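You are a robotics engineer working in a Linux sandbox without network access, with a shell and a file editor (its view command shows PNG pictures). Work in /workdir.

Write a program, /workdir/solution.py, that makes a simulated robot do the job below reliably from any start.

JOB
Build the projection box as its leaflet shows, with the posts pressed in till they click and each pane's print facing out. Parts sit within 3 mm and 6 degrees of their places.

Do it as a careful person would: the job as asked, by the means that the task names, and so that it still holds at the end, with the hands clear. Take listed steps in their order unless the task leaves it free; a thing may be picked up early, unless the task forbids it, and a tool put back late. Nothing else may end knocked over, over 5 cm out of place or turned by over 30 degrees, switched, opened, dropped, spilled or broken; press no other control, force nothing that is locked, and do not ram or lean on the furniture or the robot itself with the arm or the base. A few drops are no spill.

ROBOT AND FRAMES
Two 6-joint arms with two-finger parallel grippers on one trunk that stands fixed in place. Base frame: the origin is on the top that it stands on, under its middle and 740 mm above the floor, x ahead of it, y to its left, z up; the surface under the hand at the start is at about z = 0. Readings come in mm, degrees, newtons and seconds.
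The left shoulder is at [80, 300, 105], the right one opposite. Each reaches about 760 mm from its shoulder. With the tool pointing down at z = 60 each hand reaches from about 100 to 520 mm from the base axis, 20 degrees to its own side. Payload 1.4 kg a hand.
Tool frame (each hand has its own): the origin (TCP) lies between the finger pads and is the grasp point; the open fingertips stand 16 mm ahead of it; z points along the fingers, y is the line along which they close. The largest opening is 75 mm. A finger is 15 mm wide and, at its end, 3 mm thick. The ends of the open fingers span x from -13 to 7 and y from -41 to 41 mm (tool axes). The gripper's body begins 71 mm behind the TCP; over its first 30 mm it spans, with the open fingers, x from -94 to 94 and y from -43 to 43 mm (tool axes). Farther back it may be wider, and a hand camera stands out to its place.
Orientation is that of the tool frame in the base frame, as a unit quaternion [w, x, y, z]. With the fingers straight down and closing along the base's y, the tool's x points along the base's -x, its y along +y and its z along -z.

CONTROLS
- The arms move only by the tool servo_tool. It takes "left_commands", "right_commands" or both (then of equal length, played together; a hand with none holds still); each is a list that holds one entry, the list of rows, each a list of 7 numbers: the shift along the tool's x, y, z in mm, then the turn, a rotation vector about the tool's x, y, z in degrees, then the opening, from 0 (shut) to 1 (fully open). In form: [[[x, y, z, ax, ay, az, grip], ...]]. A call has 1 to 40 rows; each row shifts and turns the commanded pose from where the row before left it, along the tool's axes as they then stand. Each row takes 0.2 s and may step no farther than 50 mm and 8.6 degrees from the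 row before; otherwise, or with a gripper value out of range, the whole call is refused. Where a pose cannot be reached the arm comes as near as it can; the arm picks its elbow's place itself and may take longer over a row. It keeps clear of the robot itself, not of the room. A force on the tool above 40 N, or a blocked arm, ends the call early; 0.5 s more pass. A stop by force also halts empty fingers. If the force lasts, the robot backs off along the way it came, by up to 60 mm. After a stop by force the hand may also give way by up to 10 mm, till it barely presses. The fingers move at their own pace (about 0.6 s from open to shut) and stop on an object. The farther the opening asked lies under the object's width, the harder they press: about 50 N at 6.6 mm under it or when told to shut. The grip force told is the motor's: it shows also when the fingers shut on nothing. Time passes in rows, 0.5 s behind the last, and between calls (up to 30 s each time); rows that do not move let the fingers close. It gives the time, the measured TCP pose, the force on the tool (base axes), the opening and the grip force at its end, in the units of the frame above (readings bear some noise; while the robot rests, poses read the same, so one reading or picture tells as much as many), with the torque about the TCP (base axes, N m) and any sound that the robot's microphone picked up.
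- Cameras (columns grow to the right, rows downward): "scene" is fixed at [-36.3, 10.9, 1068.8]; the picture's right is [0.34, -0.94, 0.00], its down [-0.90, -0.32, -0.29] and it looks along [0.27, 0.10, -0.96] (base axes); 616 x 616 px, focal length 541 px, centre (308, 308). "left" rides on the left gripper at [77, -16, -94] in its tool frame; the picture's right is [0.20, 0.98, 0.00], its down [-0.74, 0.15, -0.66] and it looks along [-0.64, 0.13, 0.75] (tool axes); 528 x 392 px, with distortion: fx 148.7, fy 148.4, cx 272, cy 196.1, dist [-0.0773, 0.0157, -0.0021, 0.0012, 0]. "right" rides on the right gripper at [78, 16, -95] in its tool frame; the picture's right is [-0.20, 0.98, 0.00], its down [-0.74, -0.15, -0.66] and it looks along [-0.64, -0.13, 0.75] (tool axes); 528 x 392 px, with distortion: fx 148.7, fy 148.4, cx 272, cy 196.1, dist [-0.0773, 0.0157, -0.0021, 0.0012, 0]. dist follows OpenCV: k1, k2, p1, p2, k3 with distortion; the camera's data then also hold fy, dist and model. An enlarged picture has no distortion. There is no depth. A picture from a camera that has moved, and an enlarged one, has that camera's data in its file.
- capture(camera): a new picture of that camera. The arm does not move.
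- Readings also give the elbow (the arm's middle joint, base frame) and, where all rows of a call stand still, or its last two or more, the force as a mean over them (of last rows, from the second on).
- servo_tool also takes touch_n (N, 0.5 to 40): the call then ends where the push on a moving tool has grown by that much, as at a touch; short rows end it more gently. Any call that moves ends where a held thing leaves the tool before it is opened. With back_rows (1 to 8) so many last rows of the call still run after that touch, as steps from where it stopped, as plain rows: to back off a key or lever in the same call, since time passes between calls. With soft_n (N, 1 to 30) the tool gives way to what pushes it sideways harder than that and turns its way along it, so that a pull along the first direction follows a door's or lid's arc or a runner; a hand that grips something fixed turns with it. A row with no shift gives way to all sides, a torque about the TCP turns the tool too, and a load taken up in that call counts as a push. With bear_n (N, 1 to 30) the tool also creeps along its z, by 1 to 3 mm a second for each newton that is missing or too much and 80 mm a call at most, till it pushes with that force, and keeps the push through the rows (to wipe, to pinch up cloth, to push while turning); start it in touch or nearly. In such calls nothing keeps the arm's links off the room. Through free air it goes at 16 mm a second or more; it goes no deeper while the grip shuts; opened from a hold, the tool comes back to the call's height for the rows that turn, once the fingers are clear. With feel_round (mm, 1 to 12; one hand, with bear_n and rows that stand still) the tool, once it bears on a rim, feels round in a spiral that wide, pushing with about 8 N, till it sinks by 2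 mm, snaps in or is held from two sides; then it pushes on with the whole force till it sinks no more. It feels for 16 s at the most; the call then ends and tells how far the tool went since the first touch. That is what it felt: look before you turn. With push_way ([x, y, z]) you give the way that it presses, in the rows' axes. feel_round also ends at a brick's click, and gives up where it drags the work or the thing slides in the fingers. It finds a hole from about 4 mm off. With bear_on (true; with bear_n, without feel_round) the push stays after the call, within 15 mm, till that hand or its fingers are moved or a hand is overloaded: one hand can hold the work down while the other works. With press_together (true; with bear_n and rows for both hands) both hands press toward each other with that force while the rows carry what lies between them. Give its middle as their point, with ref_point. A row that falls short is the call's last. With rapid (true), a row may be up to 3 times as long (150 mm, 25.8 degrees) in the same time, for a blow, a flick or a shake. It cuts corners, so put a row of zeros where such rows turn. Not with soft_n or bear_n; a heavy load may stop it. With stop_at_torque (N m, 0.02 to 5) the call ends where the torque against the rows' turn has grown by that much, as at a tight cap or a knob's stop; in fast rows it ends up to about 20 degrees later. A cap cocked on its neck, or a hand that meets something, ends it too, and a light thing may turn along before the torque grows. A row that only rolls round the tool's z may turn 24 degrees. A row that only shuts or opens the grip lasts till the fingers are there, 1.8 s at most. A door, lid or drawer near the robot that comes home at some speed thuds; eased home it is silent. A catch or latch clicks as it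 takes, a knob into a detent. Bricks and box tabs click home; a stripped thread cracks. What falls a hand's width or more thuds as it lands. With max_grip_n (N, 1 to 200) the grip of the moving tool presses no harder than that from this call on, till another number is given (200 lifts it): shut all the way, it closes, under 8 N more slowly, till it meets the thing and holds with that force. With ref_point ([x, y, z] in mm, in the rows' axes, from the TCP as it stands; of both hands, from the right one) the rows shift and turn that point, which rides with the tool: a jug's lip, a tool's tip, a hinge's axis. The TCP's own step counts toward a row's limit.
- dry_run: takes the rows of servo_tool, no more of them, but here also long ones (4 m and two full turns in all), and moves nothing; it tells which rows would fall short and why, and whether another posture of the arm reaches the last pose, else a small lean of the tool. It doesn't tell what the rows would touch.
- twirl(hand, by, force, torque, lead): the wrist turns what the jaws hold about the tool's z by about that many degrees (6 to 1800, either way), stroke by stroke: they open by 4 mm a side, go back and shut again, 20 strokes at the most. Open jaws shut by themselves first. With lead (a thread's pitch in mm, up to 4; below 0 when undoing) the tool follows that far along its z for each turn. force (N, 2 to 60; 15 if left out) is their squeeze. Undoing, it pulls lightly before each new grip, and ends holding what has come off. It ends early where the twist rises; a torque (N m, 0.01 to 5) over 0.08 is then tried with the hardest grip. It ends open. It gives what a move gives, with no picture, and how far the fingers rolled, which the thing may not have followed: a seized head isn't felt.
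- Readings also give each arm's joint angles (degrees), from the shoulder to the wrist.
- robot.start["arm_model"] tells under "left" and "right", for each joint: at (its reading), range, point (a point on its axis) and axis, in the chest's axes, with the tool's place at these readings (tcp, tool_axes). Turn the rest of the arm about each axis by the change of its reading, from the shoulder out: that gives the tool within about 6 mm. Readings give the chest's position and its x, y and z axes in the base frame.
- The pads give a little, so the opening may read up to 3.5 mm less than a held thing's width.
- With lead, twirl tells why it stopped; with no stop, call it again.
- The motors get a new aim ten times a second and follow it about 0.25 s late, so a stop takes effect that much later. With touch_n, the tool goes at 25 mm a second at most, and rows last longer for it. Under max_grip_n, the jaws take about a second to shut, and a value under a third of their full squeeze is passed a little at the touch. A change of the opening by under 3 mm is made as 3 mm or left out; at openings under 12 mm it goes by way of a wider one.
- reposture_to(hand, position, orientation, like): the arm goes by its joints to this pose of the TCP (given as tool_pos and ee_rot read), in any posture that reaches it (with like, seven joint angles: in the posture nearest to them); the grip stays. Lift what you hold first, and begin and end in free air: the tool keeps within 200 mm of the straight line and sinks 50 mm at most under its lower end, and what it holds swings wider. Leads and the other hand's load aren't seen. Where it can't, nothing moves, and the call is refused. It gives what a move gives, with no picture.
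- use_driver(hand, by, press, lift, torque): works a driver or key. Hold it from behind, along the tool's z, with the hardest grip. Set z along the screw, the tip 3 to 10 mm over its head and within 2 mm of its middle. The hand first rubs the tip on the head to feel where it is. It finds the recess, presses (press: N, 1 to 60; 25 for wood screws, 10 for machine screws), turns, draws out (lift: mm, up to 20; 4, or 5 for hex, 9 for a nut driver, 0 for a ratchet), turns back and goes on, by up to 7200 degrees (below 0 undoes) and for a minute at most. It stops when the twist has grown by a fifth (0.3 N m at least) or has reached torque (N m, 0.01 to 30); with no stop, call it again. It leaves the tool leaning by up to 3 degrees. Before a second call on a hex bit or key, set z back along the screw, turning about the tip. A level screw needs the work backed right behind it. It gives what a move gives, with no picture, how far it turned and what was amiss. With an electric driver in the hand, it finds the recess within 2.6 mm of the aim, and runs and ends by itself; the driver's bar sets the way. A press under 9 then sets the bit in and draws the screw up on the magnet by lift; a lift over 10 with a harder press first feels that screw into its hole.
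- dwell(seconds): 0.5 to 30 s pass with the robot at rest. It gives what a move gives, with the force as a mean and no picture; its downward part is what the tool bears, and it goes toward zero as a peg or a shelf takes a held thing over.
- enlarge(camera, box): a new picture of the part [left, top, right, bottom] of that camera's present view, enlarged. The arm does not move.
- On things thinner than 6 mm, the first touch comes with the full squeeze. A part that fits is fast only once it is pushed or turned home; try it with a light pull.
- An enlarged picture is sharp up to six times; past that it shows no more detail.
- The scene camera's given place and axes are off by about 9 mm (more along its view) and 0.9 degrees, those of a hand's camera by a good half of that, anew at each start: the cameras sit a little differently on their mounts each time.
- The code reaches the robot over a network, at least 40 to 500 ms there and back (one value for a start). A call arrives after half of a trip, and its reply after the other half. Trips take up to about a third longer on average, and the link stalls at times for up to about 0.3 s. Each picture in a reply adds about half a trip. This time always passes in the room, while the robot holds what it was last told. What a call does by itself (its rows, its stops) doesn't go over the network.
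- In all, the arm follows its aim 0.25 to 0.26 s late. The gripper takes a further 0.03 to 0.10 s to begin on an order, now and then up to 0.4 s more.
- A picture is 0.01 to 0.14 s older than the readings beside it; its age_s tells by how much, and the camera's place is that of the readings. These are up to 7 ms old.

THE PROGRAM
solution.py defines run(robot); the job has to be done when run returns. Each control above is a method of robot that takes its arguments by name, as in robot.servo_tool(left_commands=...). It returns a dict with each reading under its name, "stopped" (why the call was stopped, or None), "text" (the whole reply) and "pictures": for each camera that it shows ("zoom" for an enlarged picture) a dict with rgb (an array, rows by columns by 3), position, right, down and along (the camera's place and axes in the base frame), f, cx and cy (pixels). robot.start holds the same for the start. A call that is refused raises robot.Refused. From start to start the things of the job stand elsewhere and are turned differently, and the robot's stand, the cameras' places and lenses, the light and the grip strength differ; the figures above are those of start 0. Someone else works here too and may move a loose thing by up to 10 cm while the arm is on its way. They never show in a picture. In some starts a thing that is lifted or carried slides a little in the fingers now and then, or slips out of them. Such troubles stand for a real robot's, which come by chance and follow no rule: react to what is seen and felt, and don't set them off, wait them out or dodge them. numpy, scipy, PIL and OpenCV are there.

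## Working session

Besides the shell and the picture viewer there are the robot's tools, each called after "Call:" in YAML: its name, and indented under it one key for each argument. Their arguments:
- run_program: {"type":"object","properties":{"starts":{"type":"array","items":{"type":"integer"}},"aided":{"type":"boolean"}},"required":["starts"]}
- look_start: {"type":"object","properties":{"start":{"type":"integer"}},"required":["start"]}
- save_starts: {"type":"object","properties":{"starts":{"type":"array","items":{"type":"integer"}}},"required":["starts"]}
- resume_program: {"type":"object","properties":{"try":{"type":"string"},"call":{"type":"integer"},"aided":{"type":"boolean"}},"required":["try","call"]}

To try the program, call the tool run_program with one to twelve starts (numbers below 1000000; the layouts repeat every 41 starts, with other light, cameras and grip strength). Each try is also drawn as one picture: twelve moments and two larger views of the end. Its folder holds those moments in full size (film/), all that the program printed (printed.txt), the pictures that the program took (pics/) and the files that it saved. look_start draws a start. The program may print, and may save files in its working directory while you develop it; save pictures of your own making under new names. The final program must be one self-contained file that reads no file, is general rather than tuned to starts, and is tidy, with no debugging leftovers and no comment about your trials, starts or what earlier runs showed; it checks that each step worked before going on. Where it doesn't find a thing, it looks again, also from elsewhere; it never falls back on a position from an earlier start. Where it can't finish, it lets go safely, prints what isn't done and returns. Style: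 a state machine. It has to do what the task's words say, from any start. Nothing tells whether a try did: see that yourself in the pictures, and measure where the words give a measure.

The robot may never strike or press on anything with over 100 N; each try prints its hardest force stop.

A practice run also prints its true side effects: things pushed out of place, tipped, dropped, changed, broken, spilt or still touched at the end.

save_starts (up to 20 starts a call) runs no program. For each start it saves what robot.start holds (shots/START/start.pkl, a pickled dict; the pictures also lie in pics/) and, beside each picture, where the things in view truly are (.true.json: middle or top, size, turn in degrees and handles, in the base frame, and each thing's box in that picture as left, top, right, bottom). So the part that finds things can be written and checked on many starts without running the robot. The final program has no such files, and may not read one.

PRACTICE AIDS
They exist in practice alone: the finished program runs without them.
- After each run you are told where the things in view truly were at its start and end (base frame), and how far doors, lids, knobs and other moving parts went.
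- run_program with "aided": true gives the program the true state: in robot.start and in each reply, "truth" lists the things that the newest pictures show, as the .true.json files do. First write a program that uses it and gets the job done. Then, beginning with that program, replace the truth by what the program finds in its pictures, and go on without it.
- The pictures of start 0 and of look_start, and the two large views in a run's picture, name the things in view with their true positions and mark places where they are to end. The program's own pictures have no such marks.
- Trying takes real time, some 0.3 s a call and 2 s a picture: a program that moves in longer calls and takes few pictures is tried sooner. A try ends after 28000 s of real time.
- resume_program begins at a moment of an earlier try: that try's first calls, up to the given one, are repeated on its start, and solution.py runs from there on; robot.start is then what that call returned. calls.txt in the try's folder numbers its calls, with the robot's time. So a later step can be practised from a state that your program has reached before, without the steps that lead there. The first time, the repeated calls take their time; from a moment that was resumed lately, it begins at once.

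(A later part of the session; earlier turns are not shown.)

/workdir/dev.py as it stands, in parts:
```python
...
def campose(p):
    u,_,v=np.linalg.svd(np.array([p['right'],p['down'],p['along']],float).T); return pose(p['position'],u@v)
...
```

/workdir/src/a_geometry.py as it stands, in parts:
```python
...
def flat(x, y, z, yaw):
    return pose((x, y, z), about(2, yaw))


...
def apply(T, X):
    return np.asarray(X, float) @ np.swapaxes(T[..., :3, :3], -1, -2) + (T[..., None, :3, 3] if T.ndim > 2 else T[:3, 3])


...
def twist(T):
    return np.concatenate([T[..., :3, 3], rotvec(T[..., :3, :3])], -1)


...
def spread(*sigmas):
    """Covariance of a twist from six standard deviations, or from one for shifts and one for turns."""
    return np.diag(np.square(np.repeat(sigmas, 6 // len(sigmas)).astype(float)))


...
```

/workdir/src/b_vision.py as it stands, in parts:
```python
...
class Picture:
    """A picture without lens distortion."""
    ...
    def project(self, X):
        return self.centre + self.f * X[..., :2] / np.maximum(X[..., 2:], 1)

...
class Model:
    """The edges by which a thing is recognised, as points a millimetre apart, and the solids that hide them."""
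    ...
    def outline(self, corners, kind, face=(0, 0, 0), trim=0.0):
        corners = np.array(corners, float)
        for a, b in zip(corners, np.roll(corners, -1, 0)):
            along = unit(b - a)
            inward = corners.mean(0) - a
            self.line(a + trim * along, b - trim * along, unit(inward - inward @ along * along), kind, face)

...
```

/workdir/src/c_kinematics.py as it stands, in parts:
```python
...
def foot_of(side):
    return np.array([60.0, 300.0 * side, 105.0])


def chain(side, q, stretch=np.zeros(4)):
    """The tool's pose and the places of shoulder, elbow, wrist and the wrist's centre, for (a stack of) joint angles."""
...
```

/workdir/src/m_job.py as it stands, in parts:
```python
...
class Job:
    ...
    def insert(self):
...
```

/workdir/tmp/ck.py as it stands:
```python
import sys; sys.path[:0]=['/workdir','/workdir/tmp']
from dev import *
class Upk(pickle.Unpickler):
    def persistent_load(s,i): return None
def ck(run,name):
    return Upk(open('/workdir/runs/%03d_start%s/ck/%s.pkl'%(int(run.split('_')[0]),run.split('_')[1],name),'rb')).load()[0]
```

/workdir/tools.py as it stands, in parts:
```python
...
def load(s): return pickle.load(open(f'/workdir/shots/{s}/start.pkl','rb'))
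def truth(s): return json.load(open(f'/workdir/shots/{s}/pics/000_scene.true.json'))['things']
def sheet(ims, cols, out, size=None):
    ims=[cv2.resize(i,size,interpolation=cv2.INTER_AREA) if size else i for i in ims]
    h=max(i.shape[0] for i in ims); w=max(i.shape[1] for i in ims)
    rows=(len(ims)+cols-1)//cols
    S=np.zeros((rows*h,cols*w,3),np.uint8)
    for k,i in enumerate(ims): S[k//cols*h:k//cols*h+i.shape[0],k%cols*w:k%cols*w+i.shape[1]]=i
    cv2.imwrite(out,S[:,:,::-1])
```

```bash
cd /workdir && cat src/i_hands.py src/j_mount.py src/m_job.py
```

```text
# ----------------------------------------------------------------------------- taking and passing parts

def calibrate(cell, arm, count=6):
    """Looks at the base from the postures about which the arm's model is least sure."""
    calibration, done = cell.calibration, 0
    for _ in range(2 * count):
        middle = apply(calibration.base(), BASE_TOP * EZ)
        q, C = cell.postures(arm, middle, 280, 12000)
        eye = C[:, :3, 3] - middle
        q = q[(eye[:, 2] > 0.55 * norm(eye)) & (norm(eye) > 190) & (norm(eye) < 400)][:200]
        q = q[cell.space(arm).clearance(q) > (45 if done else 70)][:16]
        if not len(q):
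            continue
        gains = [np.linalg.slogdet(calibration.doubt(arm.side, v))[1] * (done > 0) - norm((v - arm.q) * Router.WEIGHTS) / 500 for v in q]
        try:
            cell.travel(arm, q[np.argmax(gains)])
            X = inv(arm.camera) @ calibration.base()
            found = cell.base_in(arm, [arm.shoot(apply(X, cell.base.shape.corners), 10 if done else 28)], 1.0 if done else 4.0)
        except Trouble:
            continue
        if found.share > 0.65:
            calibration.learn(arm.side, arm.q, arm.push, found)
            done += 1
        if done == count:
            break
    return done


def stand_off(arm, shape, T, k):
    return arm.readings(T @ shape.grasps[k] @ backed(shape.ways[k] + STAND_OFF))


def locate(cell, arm, thing, k):
    """Measures a loose part from a posture like the one that will take it."""
    shape = thing.shape
    face = thing.T[:3, :3] @ shape.face
    points = apply(thing.T, shape.corners + 0.2 * (shape.middle - shape.corners))
    cell.travel(arm, cell.viewpoint(arm, points, 230, lambda rays: 6 * np.maximum(0.45 * norm(face) - abs(rays @ face), 0), [thing],
                                    near=stand_off(arm, shape, thing.T, k)))
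    cell.sight(arm, thing, thing.T, cell.doubt(arm, thing))


def approach(cell, arm, thing, k):
    """Brings the open fingers up to a part and measures it from there; tells how far off it was."""
    shape, T, passed = thing.shape, cell.place_of(thing), cell.other(arm).load is thing
    cell.travel(arm, stand_off(arm, shape, T, k), min(shape.widths[k] + APPROACH, OPENING), passed)
    cell.sight(arm, thing, T, cell.doubt(arm, thing) if passed else thing.cov + carry(spread(3.0, 1.0), pose(shape.middle)))
    return twist(inv(T @ shape.grasps[k]) @ thing.T @ shape.grasps[k])


def grip(arm, thing, k):
    """Slides the fingers round a part that has just been measured, and shuts them."""
    shape = thing.shape
    goal = thing.T @ shape.grasps[k]
    arm.glide(goal @ backed(shape.ways[k]), 6, relax=False)
    arm.glide(goal @ backed(shape.ways[k] - 14), 5, relax=False)
    arm.settle(goal @ backed(shape.ways[k] - 14), 2.5)
    arm.glide(goal, 5, relax=False)
    arm.settle(goal)
    G = inv(thing.T) @ arm.tool
    arm.fingers(0.0)
    if not max(shape.widths[k] - 4.5, 1.0) < arm.width < shape.widths[k] + 3:
        arm.fingers(min(shape.widths[k] + APPROACH, OPENING))
        arm.glide(arm.tool @ backed(shape.ways[k]))
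        raise Lost("the fingers did not get the " + thing.name)
    # The pads square the part; only what lies in their plane stays as it was before they shut.
    slip = twist(inv(shape.grasps[k]) @ G) * (1, 0, 1, 0, 1, 0)
    arm.load, arm.grasp, arm.hold, arm.gripped = thing, k, inv(shape.grasps[k] @ step(slip)), arm.width


def let_go(arm, way=None):
    """Opens the fingers and backs them off the part."""
    thing, k = arm.load, arm.grasp
    thing.T, arm.load = arm.tool @ arm.hold, None
    arm.fingers(min(thing.shape.widths[k] + RELEASE, OPENING))
    arm.glide(arm.tool @ backed(way or thing.shape.ways[k]), 5)


def hand_over(cell, giver, k, T):
    """The other hand takes the part, which is held out to it at T, by grasp k."""
    thing, taker = giver.load, cell.other(giver)
    cell.travel(giver, giver.readings(T @ inv(giver.hold)))
    thing.cov = cell.in_hand(giver) + spread(2, 1)
    approach(cell, taker, thing, k)
    grip(taker, thing, k)
    let_go(giver, 50)
    cell.in_hand(taker)


# ----------------------------------------------------------------------------- putting a part into its seat

HOVER, PECK = 6.0, 5.0
NUDGE_DOUBT = np.array([0.2, 0.25, 0.3, 0.14, 0.11, 0.13])


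class Mounting:
    """One arm brings its part into a seat, guided by its own camera and by the other arm's."""

    def __init__(self, cell, arm, seat, turn):
        self.cell, self.arm, self.seat, self.turn, self.thing = cell, arm, seat, turn, arm.load
        self.helper, self.misses, self.aside = None, 0, np.zeros(3)
        # How the part sits in the hand, with the errors of the arm's model at this place taken into it.
        self.hold = arm.hold

    def place(self, q=None):
        """The part's pose in the base's frame, now or in other postures."""
        calibration, arm = self.cell.calibration, self.arm
        return inv(calibration.base()) @ calibration.tool(arm.side, arm.q if q is None else q, arm.push) @ self.hold

    def goal(self, height):
        """The tool's pose with the part at this height over its seat."""
        return self.cell.calibration.base() @ raised(self.seat.T, height) @ self.turn @ inv(self.hold)

    def gaps(self, Z):
        """How far the points that go in first are from their final places."""
        return apply(Z @ inv(self.turn), self.seat.entries) - apply(self.seat.T, self.seat.entries)

    @property
    def heights(self):
        return self.gaps(self.place())[:, 2]

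    def arrive(self):
        cell, arm = self.cell, self.arm
        q = arm.readings(np.array([self.goal(self.seat.depth + RISE + more) for more in (24, 12, 0)]))
        cell.travel(arm, np.r_[q[(room(q) > 3) & (cell.space(arm, alone=True).clearance(q) > 8)], q[-1:]][0])
        pictures = cell.pictures_of(arm, self.thing, self.place(), self.seat, False)
        base = cell.base_in(arm, pictures, 2.0)
        cell.in_hand(arm, pictures)
        cell.calibration.learn(arm.side, arm.q, arm.push, base)
        self.hold = inv(arm.tool) @ cell.calibration.base() @ inv(arm.mount @ base.X) @ arm.hold

    def call_helper(self):
        """The other arm looks on from the side."""
        cell, seat, helper = self.cell, self.seat, self.cell.other(self.arm)
        B = cell.calibration.base()
        entries = apply(B @ raised(seat.T, seat.depth), seat.entries)
        points = np.r_[entries + 3 * EZ, entries + 3 * EZ, apply(B @ raised(seat.T, seat.depth + HOVER), self.thing.shape.corners[::2])]
        own = unit((entries.mean(0) - self.arm.camera[:3, 3]) * (1, 1, 0))
        face = (B @ seat.T)[:3, :3] @ self.thing.shape.face

        def dislike(rays):
            slope = np.arcsin(-rays[:, 2]) / DEG
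            return 1.5 * (unit(rays * (1, 1, 0)) @ own) ** 2 + np.maximum(abs(slope - 33) - 10, 0) / 12 \
                + 6 * np.maximum(0.45 * norm(face) - abs(rays @ face), 0)

        postures = [self.arm.readings(self.goal(h)) for h in (0, seat.depth / 2)]
        postures += [pressing(self.arm.side, postures[0], self.tip(), force) for force in seat.forces[1::2]]
        swept = np.concatenate([cell.spheres(self.arm, q) for q in postures])
        cell.travel(helper, cell.viewpoint(helper, points, 200, dislike, [self.thing], np.nan_to_num(swept)), other_stays=True)
        self.helper = helper

    def measure(self, looseness=1.0):
        """The part's pose in the base's frame as the cameras see it."""
        cov = carry(IN_HAND * looseness ** 2 + spread(1.2, 0.3), inv(self.hold))
        results = []
        for eye in filter(None, (self.arm, self.helper)):
            try:
                results.append(self.cell.over_base(eye, self.thing, self.place(), cov, self.seat))
            except Lost:
                continue
        results = [r for r in results if r is not None]
        if not results:
            raise Lost("the " + self.thing.name + " does not show over the base")
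        return fuse(*results[0], *results[1])[0] if len(results) == 2 else results[0][0]

    def gauge(self):
        self.hold = inv(self.arm.tool) @ self.cell.calibration.base() @ self.measure()

    def hover(self):
        self.arm.glide(self.goal(self.seat.depth + HOVER + 4), 3)

    def landing(self, q):
        """Where the entry points would come down if the shoulder alone turned, how the part would lean, and its height now."""
        Z = self.place(np.stack([q, q + np.eye(6)[1]], -2))
        gaps = self.gaps(Z)
        fall = gaps[..., 1, :, :] - gaps[..., 0, :, :]
        height = gaps[..., 0, :, 2].mean(-1) - self.seat.depth
        way = (height + 0.6) / -fall[..., 2].mean(-1)
        down = gaps[..., 0, :, :] + way[..., None, None] * fall - self.aside
        up = Z[..., 0, :2, 2] + way[..., None] * (Z[..., 1, :2, 2] - Z[..., 0, :2, 2])
        return down[..., :2], up / DEG, height

    def errors(self, q):
        down, lean, height = self.landing(q)
        return np.column_stack([down.reshape(len(q), -1) / len(self.seat.entries) ** 0.5, 0.2 * lean, 0.15 * (height - HOVER)])

    def align(self, tolerance):
        """Nudges the joints that serve best until the part would come down within the tolerance."""
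        arm = self.arm
        for _ in range(12):
            down, lean, height = self.landing(arm.q)
            if norm(down).max() < tolerance and norm(lean) < 2.5 and 2 < height < HOVER + 4:
                return True
            errors = self.errors(arm.q + np.r_[np.zeros((1, 6)), 0.1 * np.eye(6)])
            E, options = (errors[1:] - errors[0]).T / 0.1, []
            for used in itertools.product((0, 1), repeat=6):
                A = E * used
                change = -np.linalg.solve(A.T @ A + 0.08 * np.eye(6), A.T @ errors[0])
                doubt = NUDGE_DOUBT * used + 0.15 * abs(change)
                options.append((norm(errors[0] + E @ change) ** 2 + 0.5 * ((E * doubt) ** 2).sum() + 0.08 * change @ change, change))
            change = min(options[1:], key=lambda option: option[0])[1]
            arm.nudge(np.where(abs(change) > 0.01, change / max(abs(change).max() / 1.5, 1), 0))
        return False

    def tip(self):
        return apply(self.hold @ inv(self.turn), self.seat.entries.mean(0))

    def entered(self):
        return self.heights.mean() < self.seat.depth - 2.8

    def swoop(self, height):
        """Takes the part to a height by the shoulder alone."""
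        self.arm.lean((self.heights.mean() - height) / sinking(self.arm.side, self.arm.q, self.tip())[1])

    def peck(self):
        """Comes down on the seat; tells whether the part has found its way in."""
        self.swoop(self.seat.depth - PECK)
        return self.entered()

    def coax(self):
        self.arm.press(self.tip(), 3.0)
        return self.entered()

    def back_off(self):
        self.arm.relax()
        self.swoop(self.seat.depth + HOVER)
        self.arm.relax()

    def lower(self):
        self.arm.glide(self.goal(0.0), 4, relax=False)

    def press(self):
        """Pushes the part home; tells whether it clicked."""
        for force in self.seat.forces:
            self.arm.press(self.tip(), force)
            if self.arm.clicked:
                break
        self.arm.relax()
        return self.arm.clicked


# ----------------------------------------------------------------------------- the job

def leaflet_steps():
    """The seats in the leaflet's order; those of one step may be filled in any order."""
    ends = [(-59, 0, 0), (59, 0, 0)]
    return [[Seat("block", flat(0, 0, BASE_TOP, 0), 12, [(20, -12, 0), (20, 12, 0)])],
            [Seat("boss", flat(-16, 0, BASE_TOP + 22, 0), 18, [(0, 0, -18)])],
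            [Seat("post", flat(POST_PLACE * x, POST_PLACE * y, BASE_TOP, 0), 12, [(0, 0, -12)], (10, 17, 24, 31), True) for x, y in CORNERS],
            [Seat("blue pane", flat(0, -POST_PLACE, BASE_TOP, 0), POST_HEIGHT, ends),
             Seat("green pane", flat(POST_PLACE, 0, BASE_TOP, 90), POST_HEIGHT, ends)],
            [Seat("top", flat(0, 0, BASE_TOP + POST_HEIGHT, 0), 12, [(POST_PLACE * x, POST_PLACE * y, 0) for x, y in CORNERS])]]


class Job:
    """The state machine. Each state is a method that returns the next state's name."""

    def __init__(self, robot):
        self.cell, self.steps = Cell(robot), leaflet_steps()
        self.plan = self.mounting = None

    @property
    def holder(self):
        return next((arm for arm in self.cell.arms if arm.load), None)

    def start(self):
        for arm in self.cell.arms:
            arm.glide(moved(arm.tool, (0, 0, 80), (0, -30, 0)), 20)
            arm.swing(PARK[arm.side])
        return "survey"

    def survey(self):
        return "calibrate"

    def calibrate(self):
        for arm in self.cell.arms:
            calibrate(self.cell, arm)
            self.cell.park(arm)
        return "choose"

    def choose(self):
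        seats = next(filter(None, ([seat for seat in step if seat.thing is None] for step in self.steps)), None)
        if seats is None:
            return "finish"
        seat = max(seats, key=lambda s: apply(self.cell.calibration.base(), s.T[:3, 3])[0])
        self.plan = None
        for thing in self.cell.things:
            if thing.name == seat.name and thing.seat is None:
                self.plan = Planner(self.cell, thing).plan(seat, self.plan.cost if self.plan else np.inf) or self.plan
        if self.plan is None:
            raise Trouble("no way to bring the " + seat.name + " to its place")
        return "locate"

    def locate(self):
        cell, thing, (arm, k) = self.cell, self.plan.thing, self.plan.holds[0]
        cell.park(cell.other(arm))
        locate(cell, arm, thing, k)
        self.plan = Planner(cell, thing).plan(self.plan.seat)
        return "pick" if self.plan.holds[0][0] is arm else "locate"

    def pick(self):
        cell, thing, (arm, k) = self.cell, self.plan.thing, self.plan.holds[0]
        approach(cell, arm, thing, k)
        grip(arm, thing, k)
        arm.glide(raised(arm.tool, LIFT), 5)
        cell.in_hand(arm)
        return "carry"

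    def carry(self):
        arm, plan = self.holder, self.plan
        self.plan = plan = Planner(self.cell, plan.thing).plan(plan.seat)
        if plan.meetings:
            hand_over(self.cell, arm, plan.holds[1][1], plan.meetings[0])
            return "carry"
        self.mounting = Mounting(self.cell, arm, plan.seat, plan.turn)
        self.mounting.arrive()
        self.mounting.call_helper()
        return "align"

    def align(self):
        if not self.mounting.misses:
            self.mounting.hover()
            self.mounting.gauge()
            q = self.mounting.arm.q
            self.mounting.align(1.0)
        if self.mounting.misses or (self.mounting.arm.q != q).any():
            self.mounting.gauge()
        self.mounting.align(0.5)
        return "insert"

    def insert(self):
        if not (self.mounting.peck() or self.mounting.coax()):
            self.mounting.misses += 1
            self.mounting.back_off()
            if self.mounting.misses > 3:
                raise Trouble("missed")
            return "align"
        self.mounting.lower()
        return "press"

    def press(self):
        self.mounting.arm.clicked = False
        self.mounting.press()
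        return "release"

    def release(self):
        m = self.mounting
        let_go(m.arm)
        m.thing.seat, m.seat.thing = m.seat.T @ m.turn, m.thing
        return "choose"

    def finish(self):
        for arm in self.cell.arms:
            self.cell.park(arm)
        return None
```

```bash
cd /workdir && cat devrun.py dev.py tmp/lg.sh tmp/cfg.json tmp/fs.py tmp/ed.py tmp/res.sh tools.py
```

```text
import dev, inspect, traceback, io, re
from dev import *
sys.path.insert(0,'/workdir/tmp')
CFG=json.load(open('/workdir/tmp/cfg.json'))
HERE=os.path.basename(os.getcwd())
NAMES={'base':'projection base','block':'orange step block','boss':'orange round boss','post':'grooved post','blue pane':'blue pane','green pane':'green pane','top':'yellow pane'}
LOGF=open('log.txt','w')
class Proxy:
    def __init__(s,robot,n): s.robot,s.n,s.start,s.Refused,s.last,s.truth=robot,n,robot.start,robot.Refused,robot.start,robot.start.get('truth',[])
    def __getattr__(s,name):
        f=getattr(s.robot,name)
        def call(**k):
            s.n+=1; r=f(**k); s.last=r if 't' in r else s.last
            if r.get('pictures') and r.get('truth'): s.truth=r['truth']
            extra=[l for l in r['text'].split('\n') if not re.match(r'(t:|left_|right_|chest|truth|\w+ joints allow)',l)]
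            if name=='servo_tool' and extra: log('   text',extra)
            return r
        return call
R=None
def log(*a):
    print('%3d %6.1f'%(R.n,R.last.get('t',0)),*a,file=LOGF,flush=True)
_fit=dev.fit; NF=[0]
def fit_logged(model,pictures,priors,cov,blockers=None,**k):
    t0=time.time(); f=_fit(model,pictures,priors,cov,blockers,**k); fr=inspect.stack()[1]; loc=fr.frame.f_locals
    if CFG.get('quiet') and fr.function in CFG['quiet']: return f
    NF[0]+=1; who=getattr(loc.get('arm'),'name','?')[0]; what=getattr(loc.get('thing'),'name','') if fr.function!='base_in' else ''
    log('  fit%03d'%NF[0],fr.function,who,what,'share %.2f n %d'%(f.share,f.count),'moved',twist(inv(priors[0])@f.X).round(1),'d %d'%norm(f.X[:3,3]),'%.1fs'%(time.time()-t0))
    os.makedirs('fits',exist_ok=True)
    cv2.imwrite('fits/%03d.jpg'%NF[0],np.hstack([cv2.resize(overlay(p,[(model,f.X)],1.5,blockers),(792,588)) for p in pictures])[:,:,::-1])
    pickle.dump((model,[(p.f,p.centre,p.rgb) for p in pictures],priors,cov,blockers,k,f.X),open('fits/%03d.pkl'%NF[0],'wb')) if CFG.get('dump') else None
    return f
dev.fit=fit_logged
def wrap_after(cls,name,say):
    old=getattr(cls,name)
    def new(self,*a,**k):
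        r=old(self,*a,**k); log('  '+name,*say(self,r,*a)); return r
    setattr(cls,name,new)
def mstate(m): return ('gaps',m.gaps(m.place()).mean(0).round(1),'rot',rotvec(m.place()[:3,:3]@(m.seat.T@m.turn)[:3,:3].T).round(1),'F',m.arm.force.round(0),'w',m.arm.width)
for n in ('arrive','gauge','hover','align','peck','coax','back_off','lower','press'):
    if hasattr(Mounting,n): wrap_after(Mounting,n,lambda m,r,*a:(r if r is not None else '',)+mstate(m))
wrap_after(Mounting,'align',lambda m,r,*a:('   landing',m.landing(m.arm.q)[0].round(1).tolist()))
def zs(Z,seat): return (Z[:3,3]-seat.T[:3,3]).round(1), rotvec(Z[:3,:3]@seat.T[:3,:3].T).round(1)
wrap_after(Cell,'over_base',lambda c,r,arm,thing,Z,cov,seat,*a:(arm.name,)+((*zs(r[0],seat),'sig',np.sqrt(np.diag(r[1])).round(1)) if r else ('None',)))
wrap_after(Arm,'fingers',lambda a,r,o:(a.name,o,a.width,a.force.round(0)))
wrap_after(Arm,'press',lambda a,r,p,f:(a.name,f,apply(a.tool,p).round(1),a.force.round(0),a.clicked))
wrap_after(Planner,'plan',lambda P,p,*a:(P.thing.name,p and ([(x.name[0],int(k),int(np.arccos(-P.shape.grasps[k][2,2].clip(-1,1))/DEG)) for x,k in p.holds],round(float(p.cost),1))))
def alltruth(s):
    th=truth(s)
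    for f in glob.glob(f'/workdir/shots/{s}/pics/*.true.json')+glob.glob(f'/workdir/shots/{s+41}/pics/*.true.json'): th+=[t for t in json.load(open(f))['things'] if not any(t['name']==u['name'] and norm(np.subtract(t['centre'],u['centre']))<10 for u in th)]
    return th
def from_truth(cell,th):
    th=list(th)
    for t in cell.things:
        c=[u for u in th if u['name']==NAMES[t.name]]
        if not c: continue
        u=c[0]; th.remove(u); T=flat(*u['centre'],u['yaw'])
        if t.name=='boss' and u['tilt']>45: T=T@pose(R=about(1,u['tilt']))
        t.T=T@pose(-t.shape.middle); t.cov=carry(spread(4,4,3,*[1+u['tilt']*.7]*2,2),pose(t.shape.middle))
    cell.base.T[2,3]=0; cell.calibration.new_place(cell.base.T)
    lf=([u for u in th if 'leaflet' in u['name']]+[dict(centre=[600,0,0],yaw=-90)])[0]; Lf=flat(lf['centre'][0]-96.5,lf['centre'][1],0,lf['yaw']+90)
    rb=min(t['centre'][1] for t in th if t['name']=='parts board')
    cell.room=Boxes([Lf@pose((64,0,146),about(1,31.5))],[(4,215,155)])+Boxes.spanning((Lf[0,3]+185,-900,0),(1000,900,900),(-500,-1200,0),(1000,min(rb-270,-400),900))
class Pk(pickle.Pickler):
    def persistent_id(s,o): return 'robot' if isinstance(o,Proxy) else None
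class Upk(pickle.Unpickler):
    def persistent_load(s,i): return R
def run(robot):
    global R
    res=CFG.get('resume'); R=Proxy(robot,int(res.split('/')[-1].split('_')[0]) if res else 0)
    start=int(HERE.split('start')[1])
    if res:
        job,state=Upk(open('/workdir/runs/'+res,'rb')).load()
        for a in job.cell.arms:
            if 'left_tool_pos' in robot.start: a.read(robot.start)
        exec(CFG.get('patch',''),globals(),dict(job=job,cell=job.cell)); state=CFG.get('state',state)
    else:
        job,state=Job(R),'start'
        if CFG.get('truth'): from_truth(job.cell,alltruth(start%41)); Job.survey=lambda s:'calibrate'
    if not res and 'patch' in CFG: exec(CFG['patch'],globals(),dict(job=job,cell=job.cell)); state=CFG.get('state',state)
    os.makedirs('ck',exist_ok=True); counts={}; t0=time.time()
    while state:
        counts[state]=counts.get(state,0)+1
        Pk(open('ck/%d_%s.pkl'%(R.n,state),'wb')).dump((job,state))
        log('STATE',state,'(real %d s)'%(time.time()-t0))
        if CFG.get('stop',{}).get(state)==counts[state]: break
        try: state=job.step(state) if hasattr(job,'step') and not CFG.get('raw') else getattr(job,state)()
        except Exception: log(traceback.format_exc()); print(traceback.format_exc()[-300:]); break
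import glob, pickle, json, time, sys, os
for _f in sorted(glob.glob('/workdir/src/*.py')): exec(compile(open(_f).read(),_f,'exec'))
from tools import sheet, load, truth
np.set_printoptions(precision=2,suppress=True,linewidth=170)
def campose(p):
    u,_,v=np.linalg.svd(np.array([p['right'],p['down'],p['along']],float).T); return pose(p['position'],u@v)
def overlay(pic,items,scale=2,blockers=None):
    im=cv2.resize(pic.rgb,None,fx=scale,fy=scale,interpolation=cv2.INTER_CUBIC)
    for model,X in items:
        e=Edges(model.visible(inv(X)[:3,3],blockers and blockers.at(inv(X))),pic,X,4.0)
        if not len(e.P): continue
        pl,st=e.peaks(2.5); ok=((abs(pl)<1.3)&(st>.3)).any(1)
        for u,o in zip(e.uv,ok):
            cv2.circle(im,tuple(int(v*16) for v in (u+.5)*scale-.5),int(9*scale),(0,255,0) if o else (255,0,255),-1,cv2.LINE_AA,4)
    return im
#!/bin/bash
# lg.sh run_start from to [pattern-to-drop] [width]
r=${1%_*}; s=${1#*_}; d=/workdir/runs/$(printf %03d $r)_start$s
awk -v a=${2:-0} -v b=${3:-9999} '{if ($1 ~ /^[0-9]+$/) n=$1; if (n>=a && n<=b) print}' $d/log.txt | grep -Ev "${4:-base_in|fit... over_base|STATE|None$}" | sed -E 's/^ *([0-9]+) +[0-9.]+/\1/; s/  */ /g; s/\[ /[/g; s/ [0-9.]+s$//' | cut -c1-${5:-130}
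{"truth":1,"patch":"exec(open(\"/workdir/tmp/x2.py\").read(),globals())","state":"xp"}
import sys,cv2,glob,numpy as np
sys.path.insert(0,'/workdir')
from tools import sheet
r,s=sys.argv[1].split('_'); d='/workdir/runs/%03d_start%s'%(int(r),s); ims=[]
for k in sys.argv[2:]:
    im=cv2.imread(d+'/fits/%03d.jpg'%int(k.rstrip('ab')))[:,:,::-1]
    parts=[im[:,i:i+792] for i in range(0,im.shape[1],792)]
    ims+=parts[:1] if k.endswith('a') else parts[-1:] if k.endswith('b') else parts
sheet(ims,2 if len(ims)<=4 else 3,'/workdir/tmp/v.png',(720,535) if len(ims)<=4 else (528,392))
def sub(f,*pairs):
    p='/workdir/src/'+f if '/' not in f else f; s=open(p).read()
    for a,b in zip(pairs[::2],pairs[1::2]):
        assert a in s,(f,a); s=s.replace(a,b)
    open(p,'w').write(s)
def cut(f,start,end,new):
    p='/workdir/src/'+f if '/' not in f else f; s=open(p).read(); a=s.index(start); b=s.index(end,a) if end else len(s)
    open(p,'w').write(s[:a]+new+s[b:])
#!/bin/bash
# res.sh run ckpt [extra json]
d=$(basename $(ls -d /workdir/runs/$(printf %03d $1)_*)); echo "{\"resume\":\"$d/ck/$2.pkl\",\"dump\":1${3:+,$3}}" > /workdir/tmp/cfg.json; cat /workdir/tmp/cfg.json
import pickle, json, numpy as np, cv2
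def load(s): return pickle.load(open(f'/workdir/shots/{s}/start.pkl','rb'))
def truth(s): return json.load(open(f'/workdir/shots/{s}/pics/000_scene.true.json'))['things']
def sheet(ims, cols, out, size=None):
    ims=[cv2.resize(i,size,interpolation=cv2.INTER_AREA) if size else i for i in ims]
    h=max(i.shape[0] for i in ims); w=max(i.shape[1] for i in ims)
    rows=(len(ims)+cols-1)//cols
    S=np.zeros((rows*h,cols*w,3),np.uint8)
    for k,i in enumerate(ims): S[k//cols*h:k//cols*h+i.shape[0],k%cols*w:k%cols*w+i.shape[1]]=i
    cv2.imwrite(out,S[:,:,::-1])
```

```bash
cd /workdir && cat tmp/x2.py; ls runs | tail -12; grep -n "align\|peck\|hover\|STATE align" runs/034_start6/log.txt | cut -c1-170 | head -40
```

```text
def neutral(a):
    q0=a.q.copy(); out=[]
    for s in (1,-1,1,-1):
        a.drive(list(np.linspace(a.aim,q0+s*3,8)[1:])+[q0+s*3]); out.append(a.aim-a.q)
    a.drive([q0]*3); out=np.array(out)
    log(a.name,'q',q0.round(),'neutral',out.mean(0),'lag',(out[0]+out[2]-out[1]-out[3])/4)
def xp(job):
    job.start()
    for a in job.cell.arms:
        neutral(a); a.swing([50,5,70,50,80,-15]); neutral(a); a.anchor(); neutral(a); a.swing([20,-10,90,20,120,60]); neutral(a); a.swing(PARK[a.side]); neutral(a)
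Job.xp=xp
027_start2
028_start2
029_start2
030_start2
031_start2
032_start2
033_start2
034_start0
034_start5
034_start6
035_start0
035_start6
30: 46  147.2 STATE align (real 133 s)
31: 47  150.6   hover  gaps [-0.2 -1.8 19.4] rot [-0.8 -0.3  0.3] F [ 0. -1.  0.] w 31.4
39: 52  155.1   align True gaps [-1.2 -0.8 14.6] rot [-0.6 -1.4  0.3] F [ 1.  0. -1.] w 31.4
40: 52  155.1   align    landing [[-0.0, -0.8], [-0.1, -0.9]]
48: 61  165.1   align True gaps [-2.  0. 18.] rot [-0.5 -0.6  0.6] F [ 0.  2. -0.] w 31.4
49: 61  165.1   align    landing [[0.1, -0.1], [-0.1, -0.1]]
51: 62  166.7   peck True gaps [ 0.4 -0.1  6.7] rot [-0.8 -3.2  0.5] F [0. 1. 0.] w 31.4
72: 81  210.3 STATE align (real 211 s)
73: 82  213.9   hover  gaps [-0.3  2.4 29.1] rot [ 0.1  0.7 -0.2] F [-1.  2. -1.] w 26.3
81: 88  219.9   align True gaps [-1.3  0.5 24.1] rot [-1.   0.8  1. ] F [1. 1. 0.] w 26.3
82: 88  219.9   align    landing [[-0.1, -0.2]]
90: 97  230.2   align True gaps [-1.1  0.2 24. ] rot [-0.7  0.5 -0. ] F [-0.  1.  1.] w 26.3
91: 97  230.2   align    landing [[0.2, -0.4]]
93: 98  231.8   peck True gaps [ 0.6 -0.1 11.9] rot [-1.7 -1.6 -0.1] F [-0.  1.  1.] w 26.3
117:123  283.8 STATE align (real 300 s)
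118:124  287.2   hover  gaps [ 3.8  2.4 19.9] rot [-0.2 -0.6 -0.5] F [ 1. -0.  1.] w 19.3
126:131  296.5   align True gaps [-1.9  1.  17.5] rot [-1.4 -0.6 -2. ] F [ 1.  1. -0.] w 19.3
127:131  296.5   align    landing [[-0.3, 0.6]]
135:147  319.1   align False gaps [-1.1  2.  18.5] rot [-5.1  0.4 -4.3] F [ 1. -0.  0.] w 19.3
136:147  319.1   align    landing [[0.7, 1.4]]
138:148  320.7   peck False gaps [ 1.1  2.4 12. ] rot [-5.6 -0.8 -4.6] F [-1.  1.  4.] w 19.3
142:152  325.8 STATE align (real 372 s)
150:168  347.1   align False gaps [-0.8  3.4 18.3] rot [-9.8  1.6 -5.5] F [0. 1. 0.] w 19.3
151:168  347.1   align    landing [[0.9, 2.6]]
153:169  348.7   peck False gaps [ 0.8  3.1 12.9] rot [-10.6   0.7  -5.7] F [-3.  3.  6.] w 19.3
157:173  353.8 STATE align (real 418 s)
165:189  376.0   align False gaps [-1.1  4.5 17.9] rot [-13.9   3.1  -4.6] F [-0. -1. -0.] w 19.3
166:189  376.0   align    landing [[0.5, 3.5]]
168:190  377.6   peck False gaps [ 0.   3.8 13.4] rot [-14.9   2.4  -4.9] F [-3.  3.  5.] w 19.3
172:194  382.7 STATE align (real 465 s)
180:210  404.3   align False gaps [-1.7  2.5 17.8] rot [-16.1   3.7  -3.1] F [-0.  0.  1.] w 19.3
181:210  404.3   align    landing [[-0.2, 1.5]]
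183:211  405.9   peck False gaps [-0.6  2.4 12.9] rot [-17.1   2.9  -3.4] F [-2.  3.  5.] w 19.3
```

```bash
cd /workdir && ls runs/034_start6 runs/034_start6/ck | head -60; sed -n 1,12p runs/034_start6/calls.txt | cut -c1-250; cat runs/035_start6/log.txt | cut -c1-170 | head -40
```

```text
runs/034_start6:
calls.txt
ck
film
film.png
fits
log.txt
pics
printed.txt
solution.py

runs/034_start6/ck:
0_start.pkl
101_release.pkl
103_choose.pkl
103_locate.pkl
106_pick.pkl
120_carry.pkl
123_align.pkl
147_insert.pkl
152_align.pkl
168_insert.pkl
173_align.pkl
189_insert.pkl
194_align.pkl
210_insert.pkl
33_choose.pkl
33_locate.pkl
35_pick.pkl
43_carry.pkl
46_align.pkl
4_calibrate.pkl
4_survey.pkl
61_insert.pkl
63_press.pkl
65_release.pkl
67_choose.pkl
67_locate.pkl
70_pick.pkl
78_carry.pkl
81_align.pkl
97_insert.pkl
99_press.pkl
1 2.9 s servo_tool
2 6.1 s servo_tool
3 8.3 s servo_tool
4 11.3 s servo_tool
5 15.3 s servo_tool
6 15.4 s enlarge
7 24.9 s servo_tool
8 25.0 s enlarge
9 34.6 s servo_tool
10 35.8 s servo_tool
11 35.9 s enlarge
12 42.7 s servo_tool
  0    0.0 STATE xp (real 0 s)
  9   21.0 left q [-25. -35.  95.  60.  90.  -0.] neutral [ 0.45  0.29 -0.38  0.03  0.37  0.03] lag [0.26 0.29 0.89 1.   0.62 0.45]
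 15   36.3 left q [ 50.   4.  71.  50.  80. -15.] neutral [ 0.11 -0.06 -0.01 -0.21 -0.06  0.03] lag [0.43 0.96 0.71 1.13 0.86 0.48]
 21   47.1 left q [ 50.   4.  70.  49.  80. -15.] neutral [ 0.04 -0.04 -0.05 -0.26  0.05  0.03] lag [0.4  0.93 0.81 1.03 0.73 0.53]
 27   62.8 left q [ 20. -10.  91.  20. 120.  60.] neutral [-0.13 -0.07 -0.03 -0.07 -0.19  0.08] lag [0.52 0.77 0.77 1.15 0.95 0.64]
 33   77.4 left q [-24. -36.  95.  59.  91.   0.] neutral [ 0.04  0.24 -0.34  0.04  0.15  0.09] lag [0.06 0.23 0.9  1.04 0.37 0.36]
 38   87.7 right q [ -3. -35.  95.  61.  90.   0.] neutral [-0.18  0.08 -0.18 -0.1  -0.29 -0.04] lag [0.55 0.21 0.69 1.23 0.8  0.78]
 44  102.1 right q [ 50.   5.  71.  50.  80. -15.] neutral [ 0.06 -0.15 -0.18  0.14 -0.03  0.01] lag [0.33 0.95 0.76 1.13 0.44 0.67]
 50  113.0 right q [ 50.   4.  70.  49.  79. -15.] neutral [-0.06  0.14 -0.33  0.06 -0.22 -0.08] lag [0.44 0.78 0.89 1.19 0.57 0.7 ]
 56  128.4 right q [ 20. -10.  91.  20. 120.  60.] neutral [-0.12  0.01 -0.13 -0.12 -0.19 -0.11] lag [0.51 0.59 1.02 1.1  0.73 0.7 ]
 62  142.8 right q [ -3. -36.  95.  60.  90.   0.] neutral [-0.87 -0.06  0.07 -0.22 -0.9  -0.49] lag [0.64 0.1  0.77 1.25 0.94 0.59]
```

```bash
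cd /workdir && grep -n -B1 reposture runs/035_start6/calls.txt; python -c "
import sys; sys.path.insert(0,'tmp')
from ck import *
j=ck('34_6','147_insert'); j=j[0] if isinstance(j,tuple) else j
m=j.mounting; print(m.arm.name,m.arm.q, chain(m.arm.side,m.arm.q)[1][3]-foot_of(m.arm.side), m.arm.breakaway)
from tools import *
sheet([load(s)['pictures']['scene']['rgb'] for s in (0,4,7,12,18,33)],3,'tmp/v.png',(520,520))
print(json.dumps(truth(0))[:1500])
"
```

```text
15-15 36.3 s servo_tool
16:16 37.0 s reposture_to
--
44-44 102.1 s servo_tool
45:45 102.9 s reposture_to
left [ 46.38  -9.18 115.63  44.72  98.55  14.13] [ 183.17 -192.22  183.95] [[ 0.35  0.91  1.05  0.52  1.82  1.63]
 [ 0.35  0.81  1.05  0.9   0.74 -0.25]]
[{"name": "projection base", "centre": [217.0, 118.0, 15.0], "size": [200.0, 200.0, 30.0], "yaw": -81.0, "tilt": 0, "foot_top_z": [0.0, 30.0], "box": [245, 266, 361, 379]}, {"name": "orange step block", "centre": [189.0, 394.0, 35.0], "size": [72.0, 48.0, 54.0], "yaw": -72.0, "tilt": 0, "foot_top_z": [8.0, 62.0], "box": [152, 287, 157, 301]}, {"name": "orange round boss", "centre": [326.0, 329.0, 28.0], "size": [28.0, 28.0, 40.0], "yaw": 105.0, "tilt": 0, "foot_top_z": [8.0, 48.0], "box": [218, 228, 233, 245]}, {"name": "blue pane", "centre": [306.0, -189.0, 57.0], "size": [119.0, 7.0, 98.0], "yaw": -95.0, "tilt": 2, "foot_top_z": [8.0, 106.0], "box": [437, 304, 508, 340]}, {"name": "green pane", "centre": [391.0, -197.0, 57.0], "size": [119.0, 7.0, 98.0], "yaw": -95.0, "tilt": 2, "foot_top_z": [8.0, 106.0], "box": [452, 265, 522, 302]}, {"name": "yellow pane", "centre": [346.0, 542.0, 23.0], "size": [158.0, 158.0, 21.0], "yaw": -139.0, "tilt": 5, "foot_top_z": [3.0, 43.0], "box": [96, 160, 172, 246]}, {"name": "grooved post", "centre": [225.0, -101.0, 70.0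], "size": [20.0, 20.0, 124.0], "yaw": -95.0, "tilt": 0, "foot_top_z": [8.0, 132.0], "box": [404, 333, 427, 358]}, {"name": "grooved post", "centre": [220.0, -161.0, 70.0], "size": [20.0, 20.0, 124.0], "yaw": -95.0, "tilt": 0, "foot_top_z": [8.0, 132.0], "box": [432, 347, 459, 371]}, {"name": "grooved post", "centre": [214.0, -221.0, 70.0], "size": [20.0, 20.0, 124.0], "yaw": -95.0, "tilt": 0, "foot_top_z": [8.0, 132.0], "b
```

View /workdir/tmp/v.png

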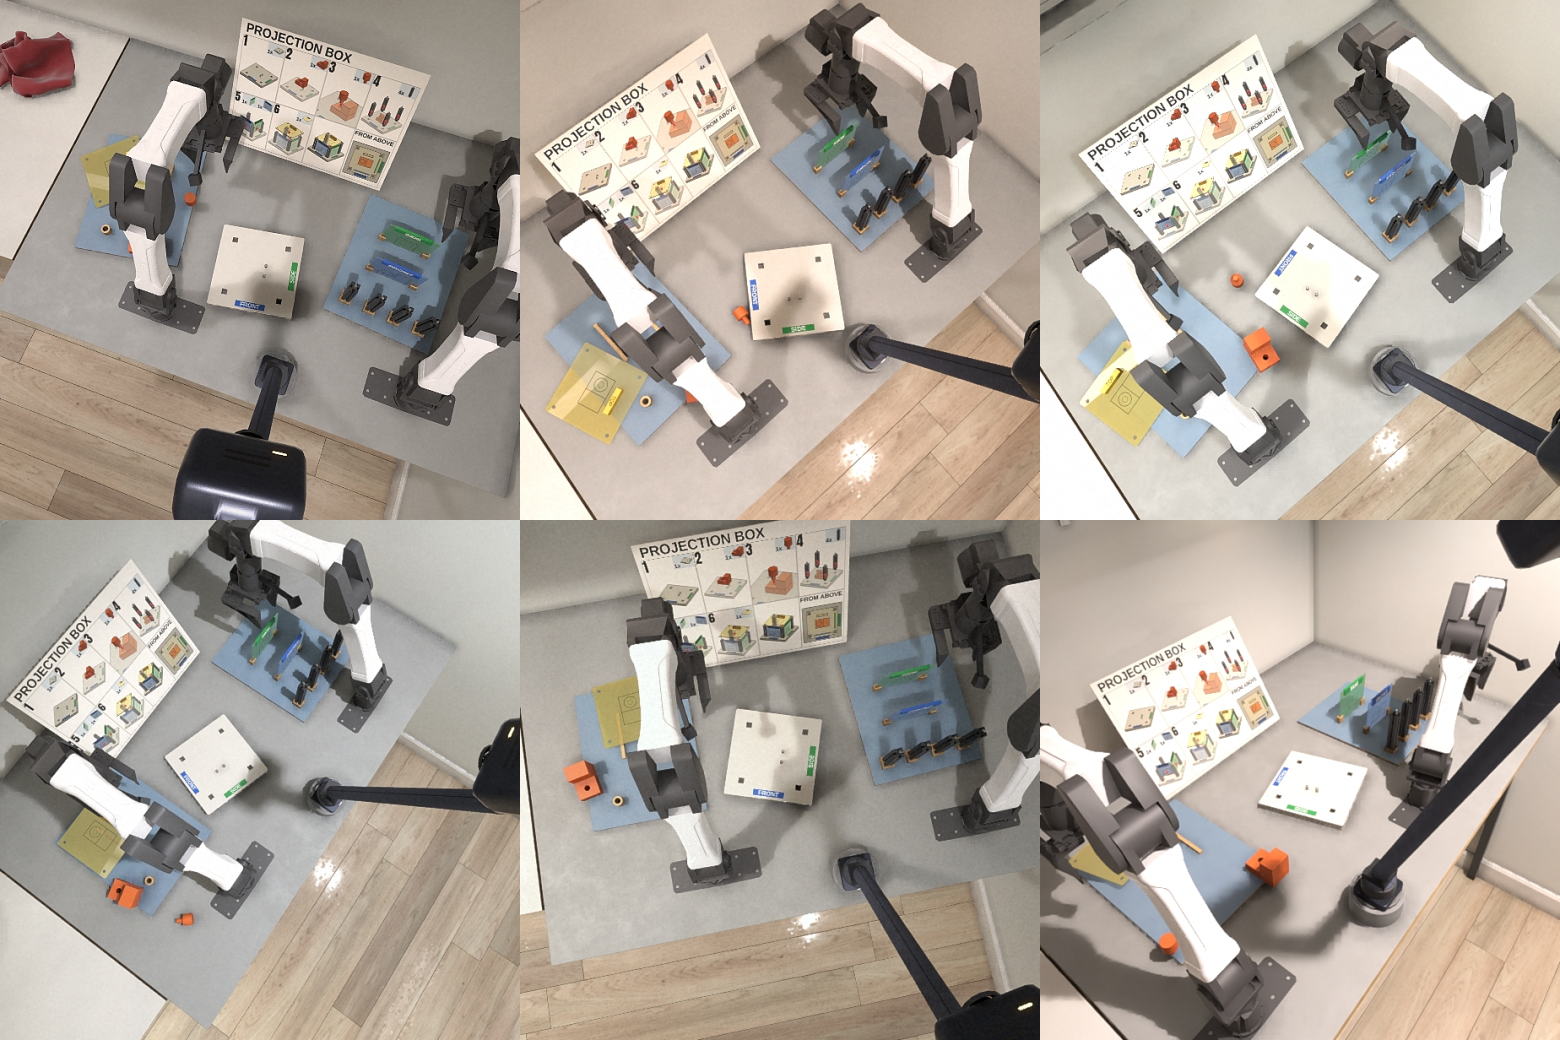

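```bash
cd /workdir && cat > tmp/col.py <<'E'
from dev import *
def tints(p):
    L=p.log(0.8); r,g,b=np.moveaxis(L,-1,0)
    return dict(orange=r-g, blue=b-np.maximum(r,g), green=g-np.maximum(r,b), yellow=np.minimum(r,g)-b)
W={'orange step block':'orange','orange round boss':'orange','blue pane':'blue','green pane':'green','yellow pane':'yellow'}
res={}
for s in range(41):
    st=load(s); p=Picture(st['pictures']['scene']); t=tints(p); C=campose(st['pictures']['scene']); L=p.log(0.8).mean(-1)
    for u in truth(s):
        l,tp,r,b=u['box']; sl=np.s_[max(tp,0):b+1,max(l,0):r+1]
        if (r-l)*(b-tp)<60: continue
        n=u['name']
        if n in W: res.setdefault(n,[]).append(np.sort(t[W[n]][sl].ravel())[-20])
        if n=='yellow pane': res.setdefault('ysheet',[]).append(np.percentile(t['yellow'][sl],70))
        if n=='projection base':
            for c in ('blue','green'): res.setdefault('base '+c,[]).append(np.sort(t[c][sl].ravel())[-20])
            res.setdefault('base L',[]).append(np.percentile(L[sl],70))
        if n=='grooved post': res.setdefault('post L',[]).append(np.percentile(L[sl],20)); res.setdefault('socket',[]).append([t['orange'][sl].max(),t['yellow'][sl].max()])
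        if n=='parts board': res.setdefault('board',[]).append([np.percentile(t['blue'][sl],80),np.median(L[sl])])
    res.setdefault('median L',[]).append(np.median(L))
for k,v in res.items(): print(k,len(v),np.percentile(v,[0,10,50,90,100],axis=0).T)
E
python tmp/col.py 2>&1 || PYTHONPATH=. python tmp/col.py
```

```text
Traceback (most recent call last):
  File "/workdir/tmp/col.py", line 10, in <module>
    l,tp,r,b=u['box']; sl=np.s_[max(tp,0):b+1,max(l,0):r+1]
             ~^^^^^^^
KeyError: 'box'Traceback (most recent call last):
  File "/workdir/tmp/col.py", line 1, in <module>
    from dev import *
  File "/workdir/dev.py", line 2, in <module>
    for _f in sorted(glob.glob('/workdir/src/*.py')): exec(compile(open(_f).read(),_f,'exec'))
                                                      ~~~~^^^^^^^^^^^^^^^^^^^^^^^^^^^^^^^^^^^^
  File "/workdir/src/a_geometry.py", line 3, in <module>
    import cv2
ModuleNotFoundError: No module named 'cv2'
```

```bash
cd /workdir && echo $PYTHONPATH; sed -i "s/        l,tp,r,b=u\['box'\]/        if 'box' not in u: continue\n        l,tp,r,b=u['box']/" tmp/col.py && python tmp/col.py
```

```text
base blue 41 [-0.07  0.06  0.42  0.5   0.54]
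base green 41 [0.02 0.39 0.45 0.51 0.56]
base L 41 [5.19 5.29 5.46 5.59 5.61]
orange step block 39 [0.38 0.6  0.71 0.8  0.82]
orange round boss 38 [0.39 0.51 0.61 0.65 0.71]
blue pane 41 [0.25 0.38 0.47 0.52 0.59]
green pane 40 [0.18 0.39 0.45 0.51 0.54]
yellow pane 41 [0.39 0.43 0.9  1.09 1.14]
ysheet 41 [0.02 0.27 0.36 0.44 0.47]
post L 164 [3.57 3.82 4.05 4.33 4.49]
socket 164 [[0.03 0.13 0.18 0.23 0.27]
 [0.03 0.19 0.26 0.32 0.4 ]]
board 83 [[-0.03  0.02  0.08  0.13  0.16]
 [ 4.05  4.87  5.09  5.25  5.46]]
median L 41 [4.8  5.   5.11 5.26 5.39]
```

```bash
cd /workdir && cat > tmp/lf.py <<'E'
from dev import *
m=Model(); m.outline([(0,-210,15),(0,210,15),(155,210,266),(155,-210,266)],BRIGHT)
ims=[]
for s in (0,18,33):
    st=load(s); p=Picture(st['pictures']['scene']); C=campose(st['pictures']['scene'])
    lf=[u for u in truth(s) if 'leaflet' in u['name']][0]; T=flat(lf['centre'][0]-100,lf['centre'][1],0,lf['yaw']+90)
    f=fit(m,[p],[inv(C)@T],spread(10,10,6,1,1,1)); print(lf,f.share,twist(inv(T)@C@f.X))
    u,v=np.meshgrid(np.arange(840)/2,np.arange(590)/2)
    P=np.stack([155*(1-v/295),210-u,266-251*v/295],-1); uv=p.project(apply(f.X,P.reshape(-1,3))).reshape(590,840,2).astype(np.float32)
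    ims.append(cv2.remap(p.rgb,uv,None,cv2.INTER_CUBIC))
sheet(ims[:2],2,'tmp/v.png')
E
python tmp/lf.py
```

```text
{'name': 'projection box leaflet', 'centre': [619.0, 104.0, 133.0], 'size': [420.0, 193.0, 265.0], 'yaw': -91.0, 'tilt': 0, 'foot_top_z': [0.0, 265.0], 'box': [267, 21, 511, 226]} 0.9664804469273743 [16.25 -0.26  3.06 -0.01 -0.05 -0.09]
{'name': 'projection box leaflet', 'centre': [626.0, 110.0, 133.0], 'size': [420.0, 193.0, 265.0], 'yaw': -90.0, 'tilt': 0, 'foot_top_z': [0.0, 265.0], 'box': [131, 0, 391, 174]} 0.8323353293413174 [10.76  4.77  1.55  0.7  -0.72  0.47]Traceback (most recent call last):
  File "/workdir/tmp/lf.py", line 6, in <module>
    lf=[u for u in truth(s) if 'leaflet' in u['name']][0]; T=flat(lf['centre'][0]-100,lf['centre'][1],0,lf['yaw']+90)
       ~~~~~~~~~~~~~~~~~~~~~~~~~~~~~~~~~~~~~~~~~~~~~~~^^^
IndexError: list index out of range
```

```bash
cd /workdir && sed -i 's/(0,18,33)/(0,18)/' tmp/lf.py && python tmp/lf.py >/dev/null && echo ok
```

```text
ok
```

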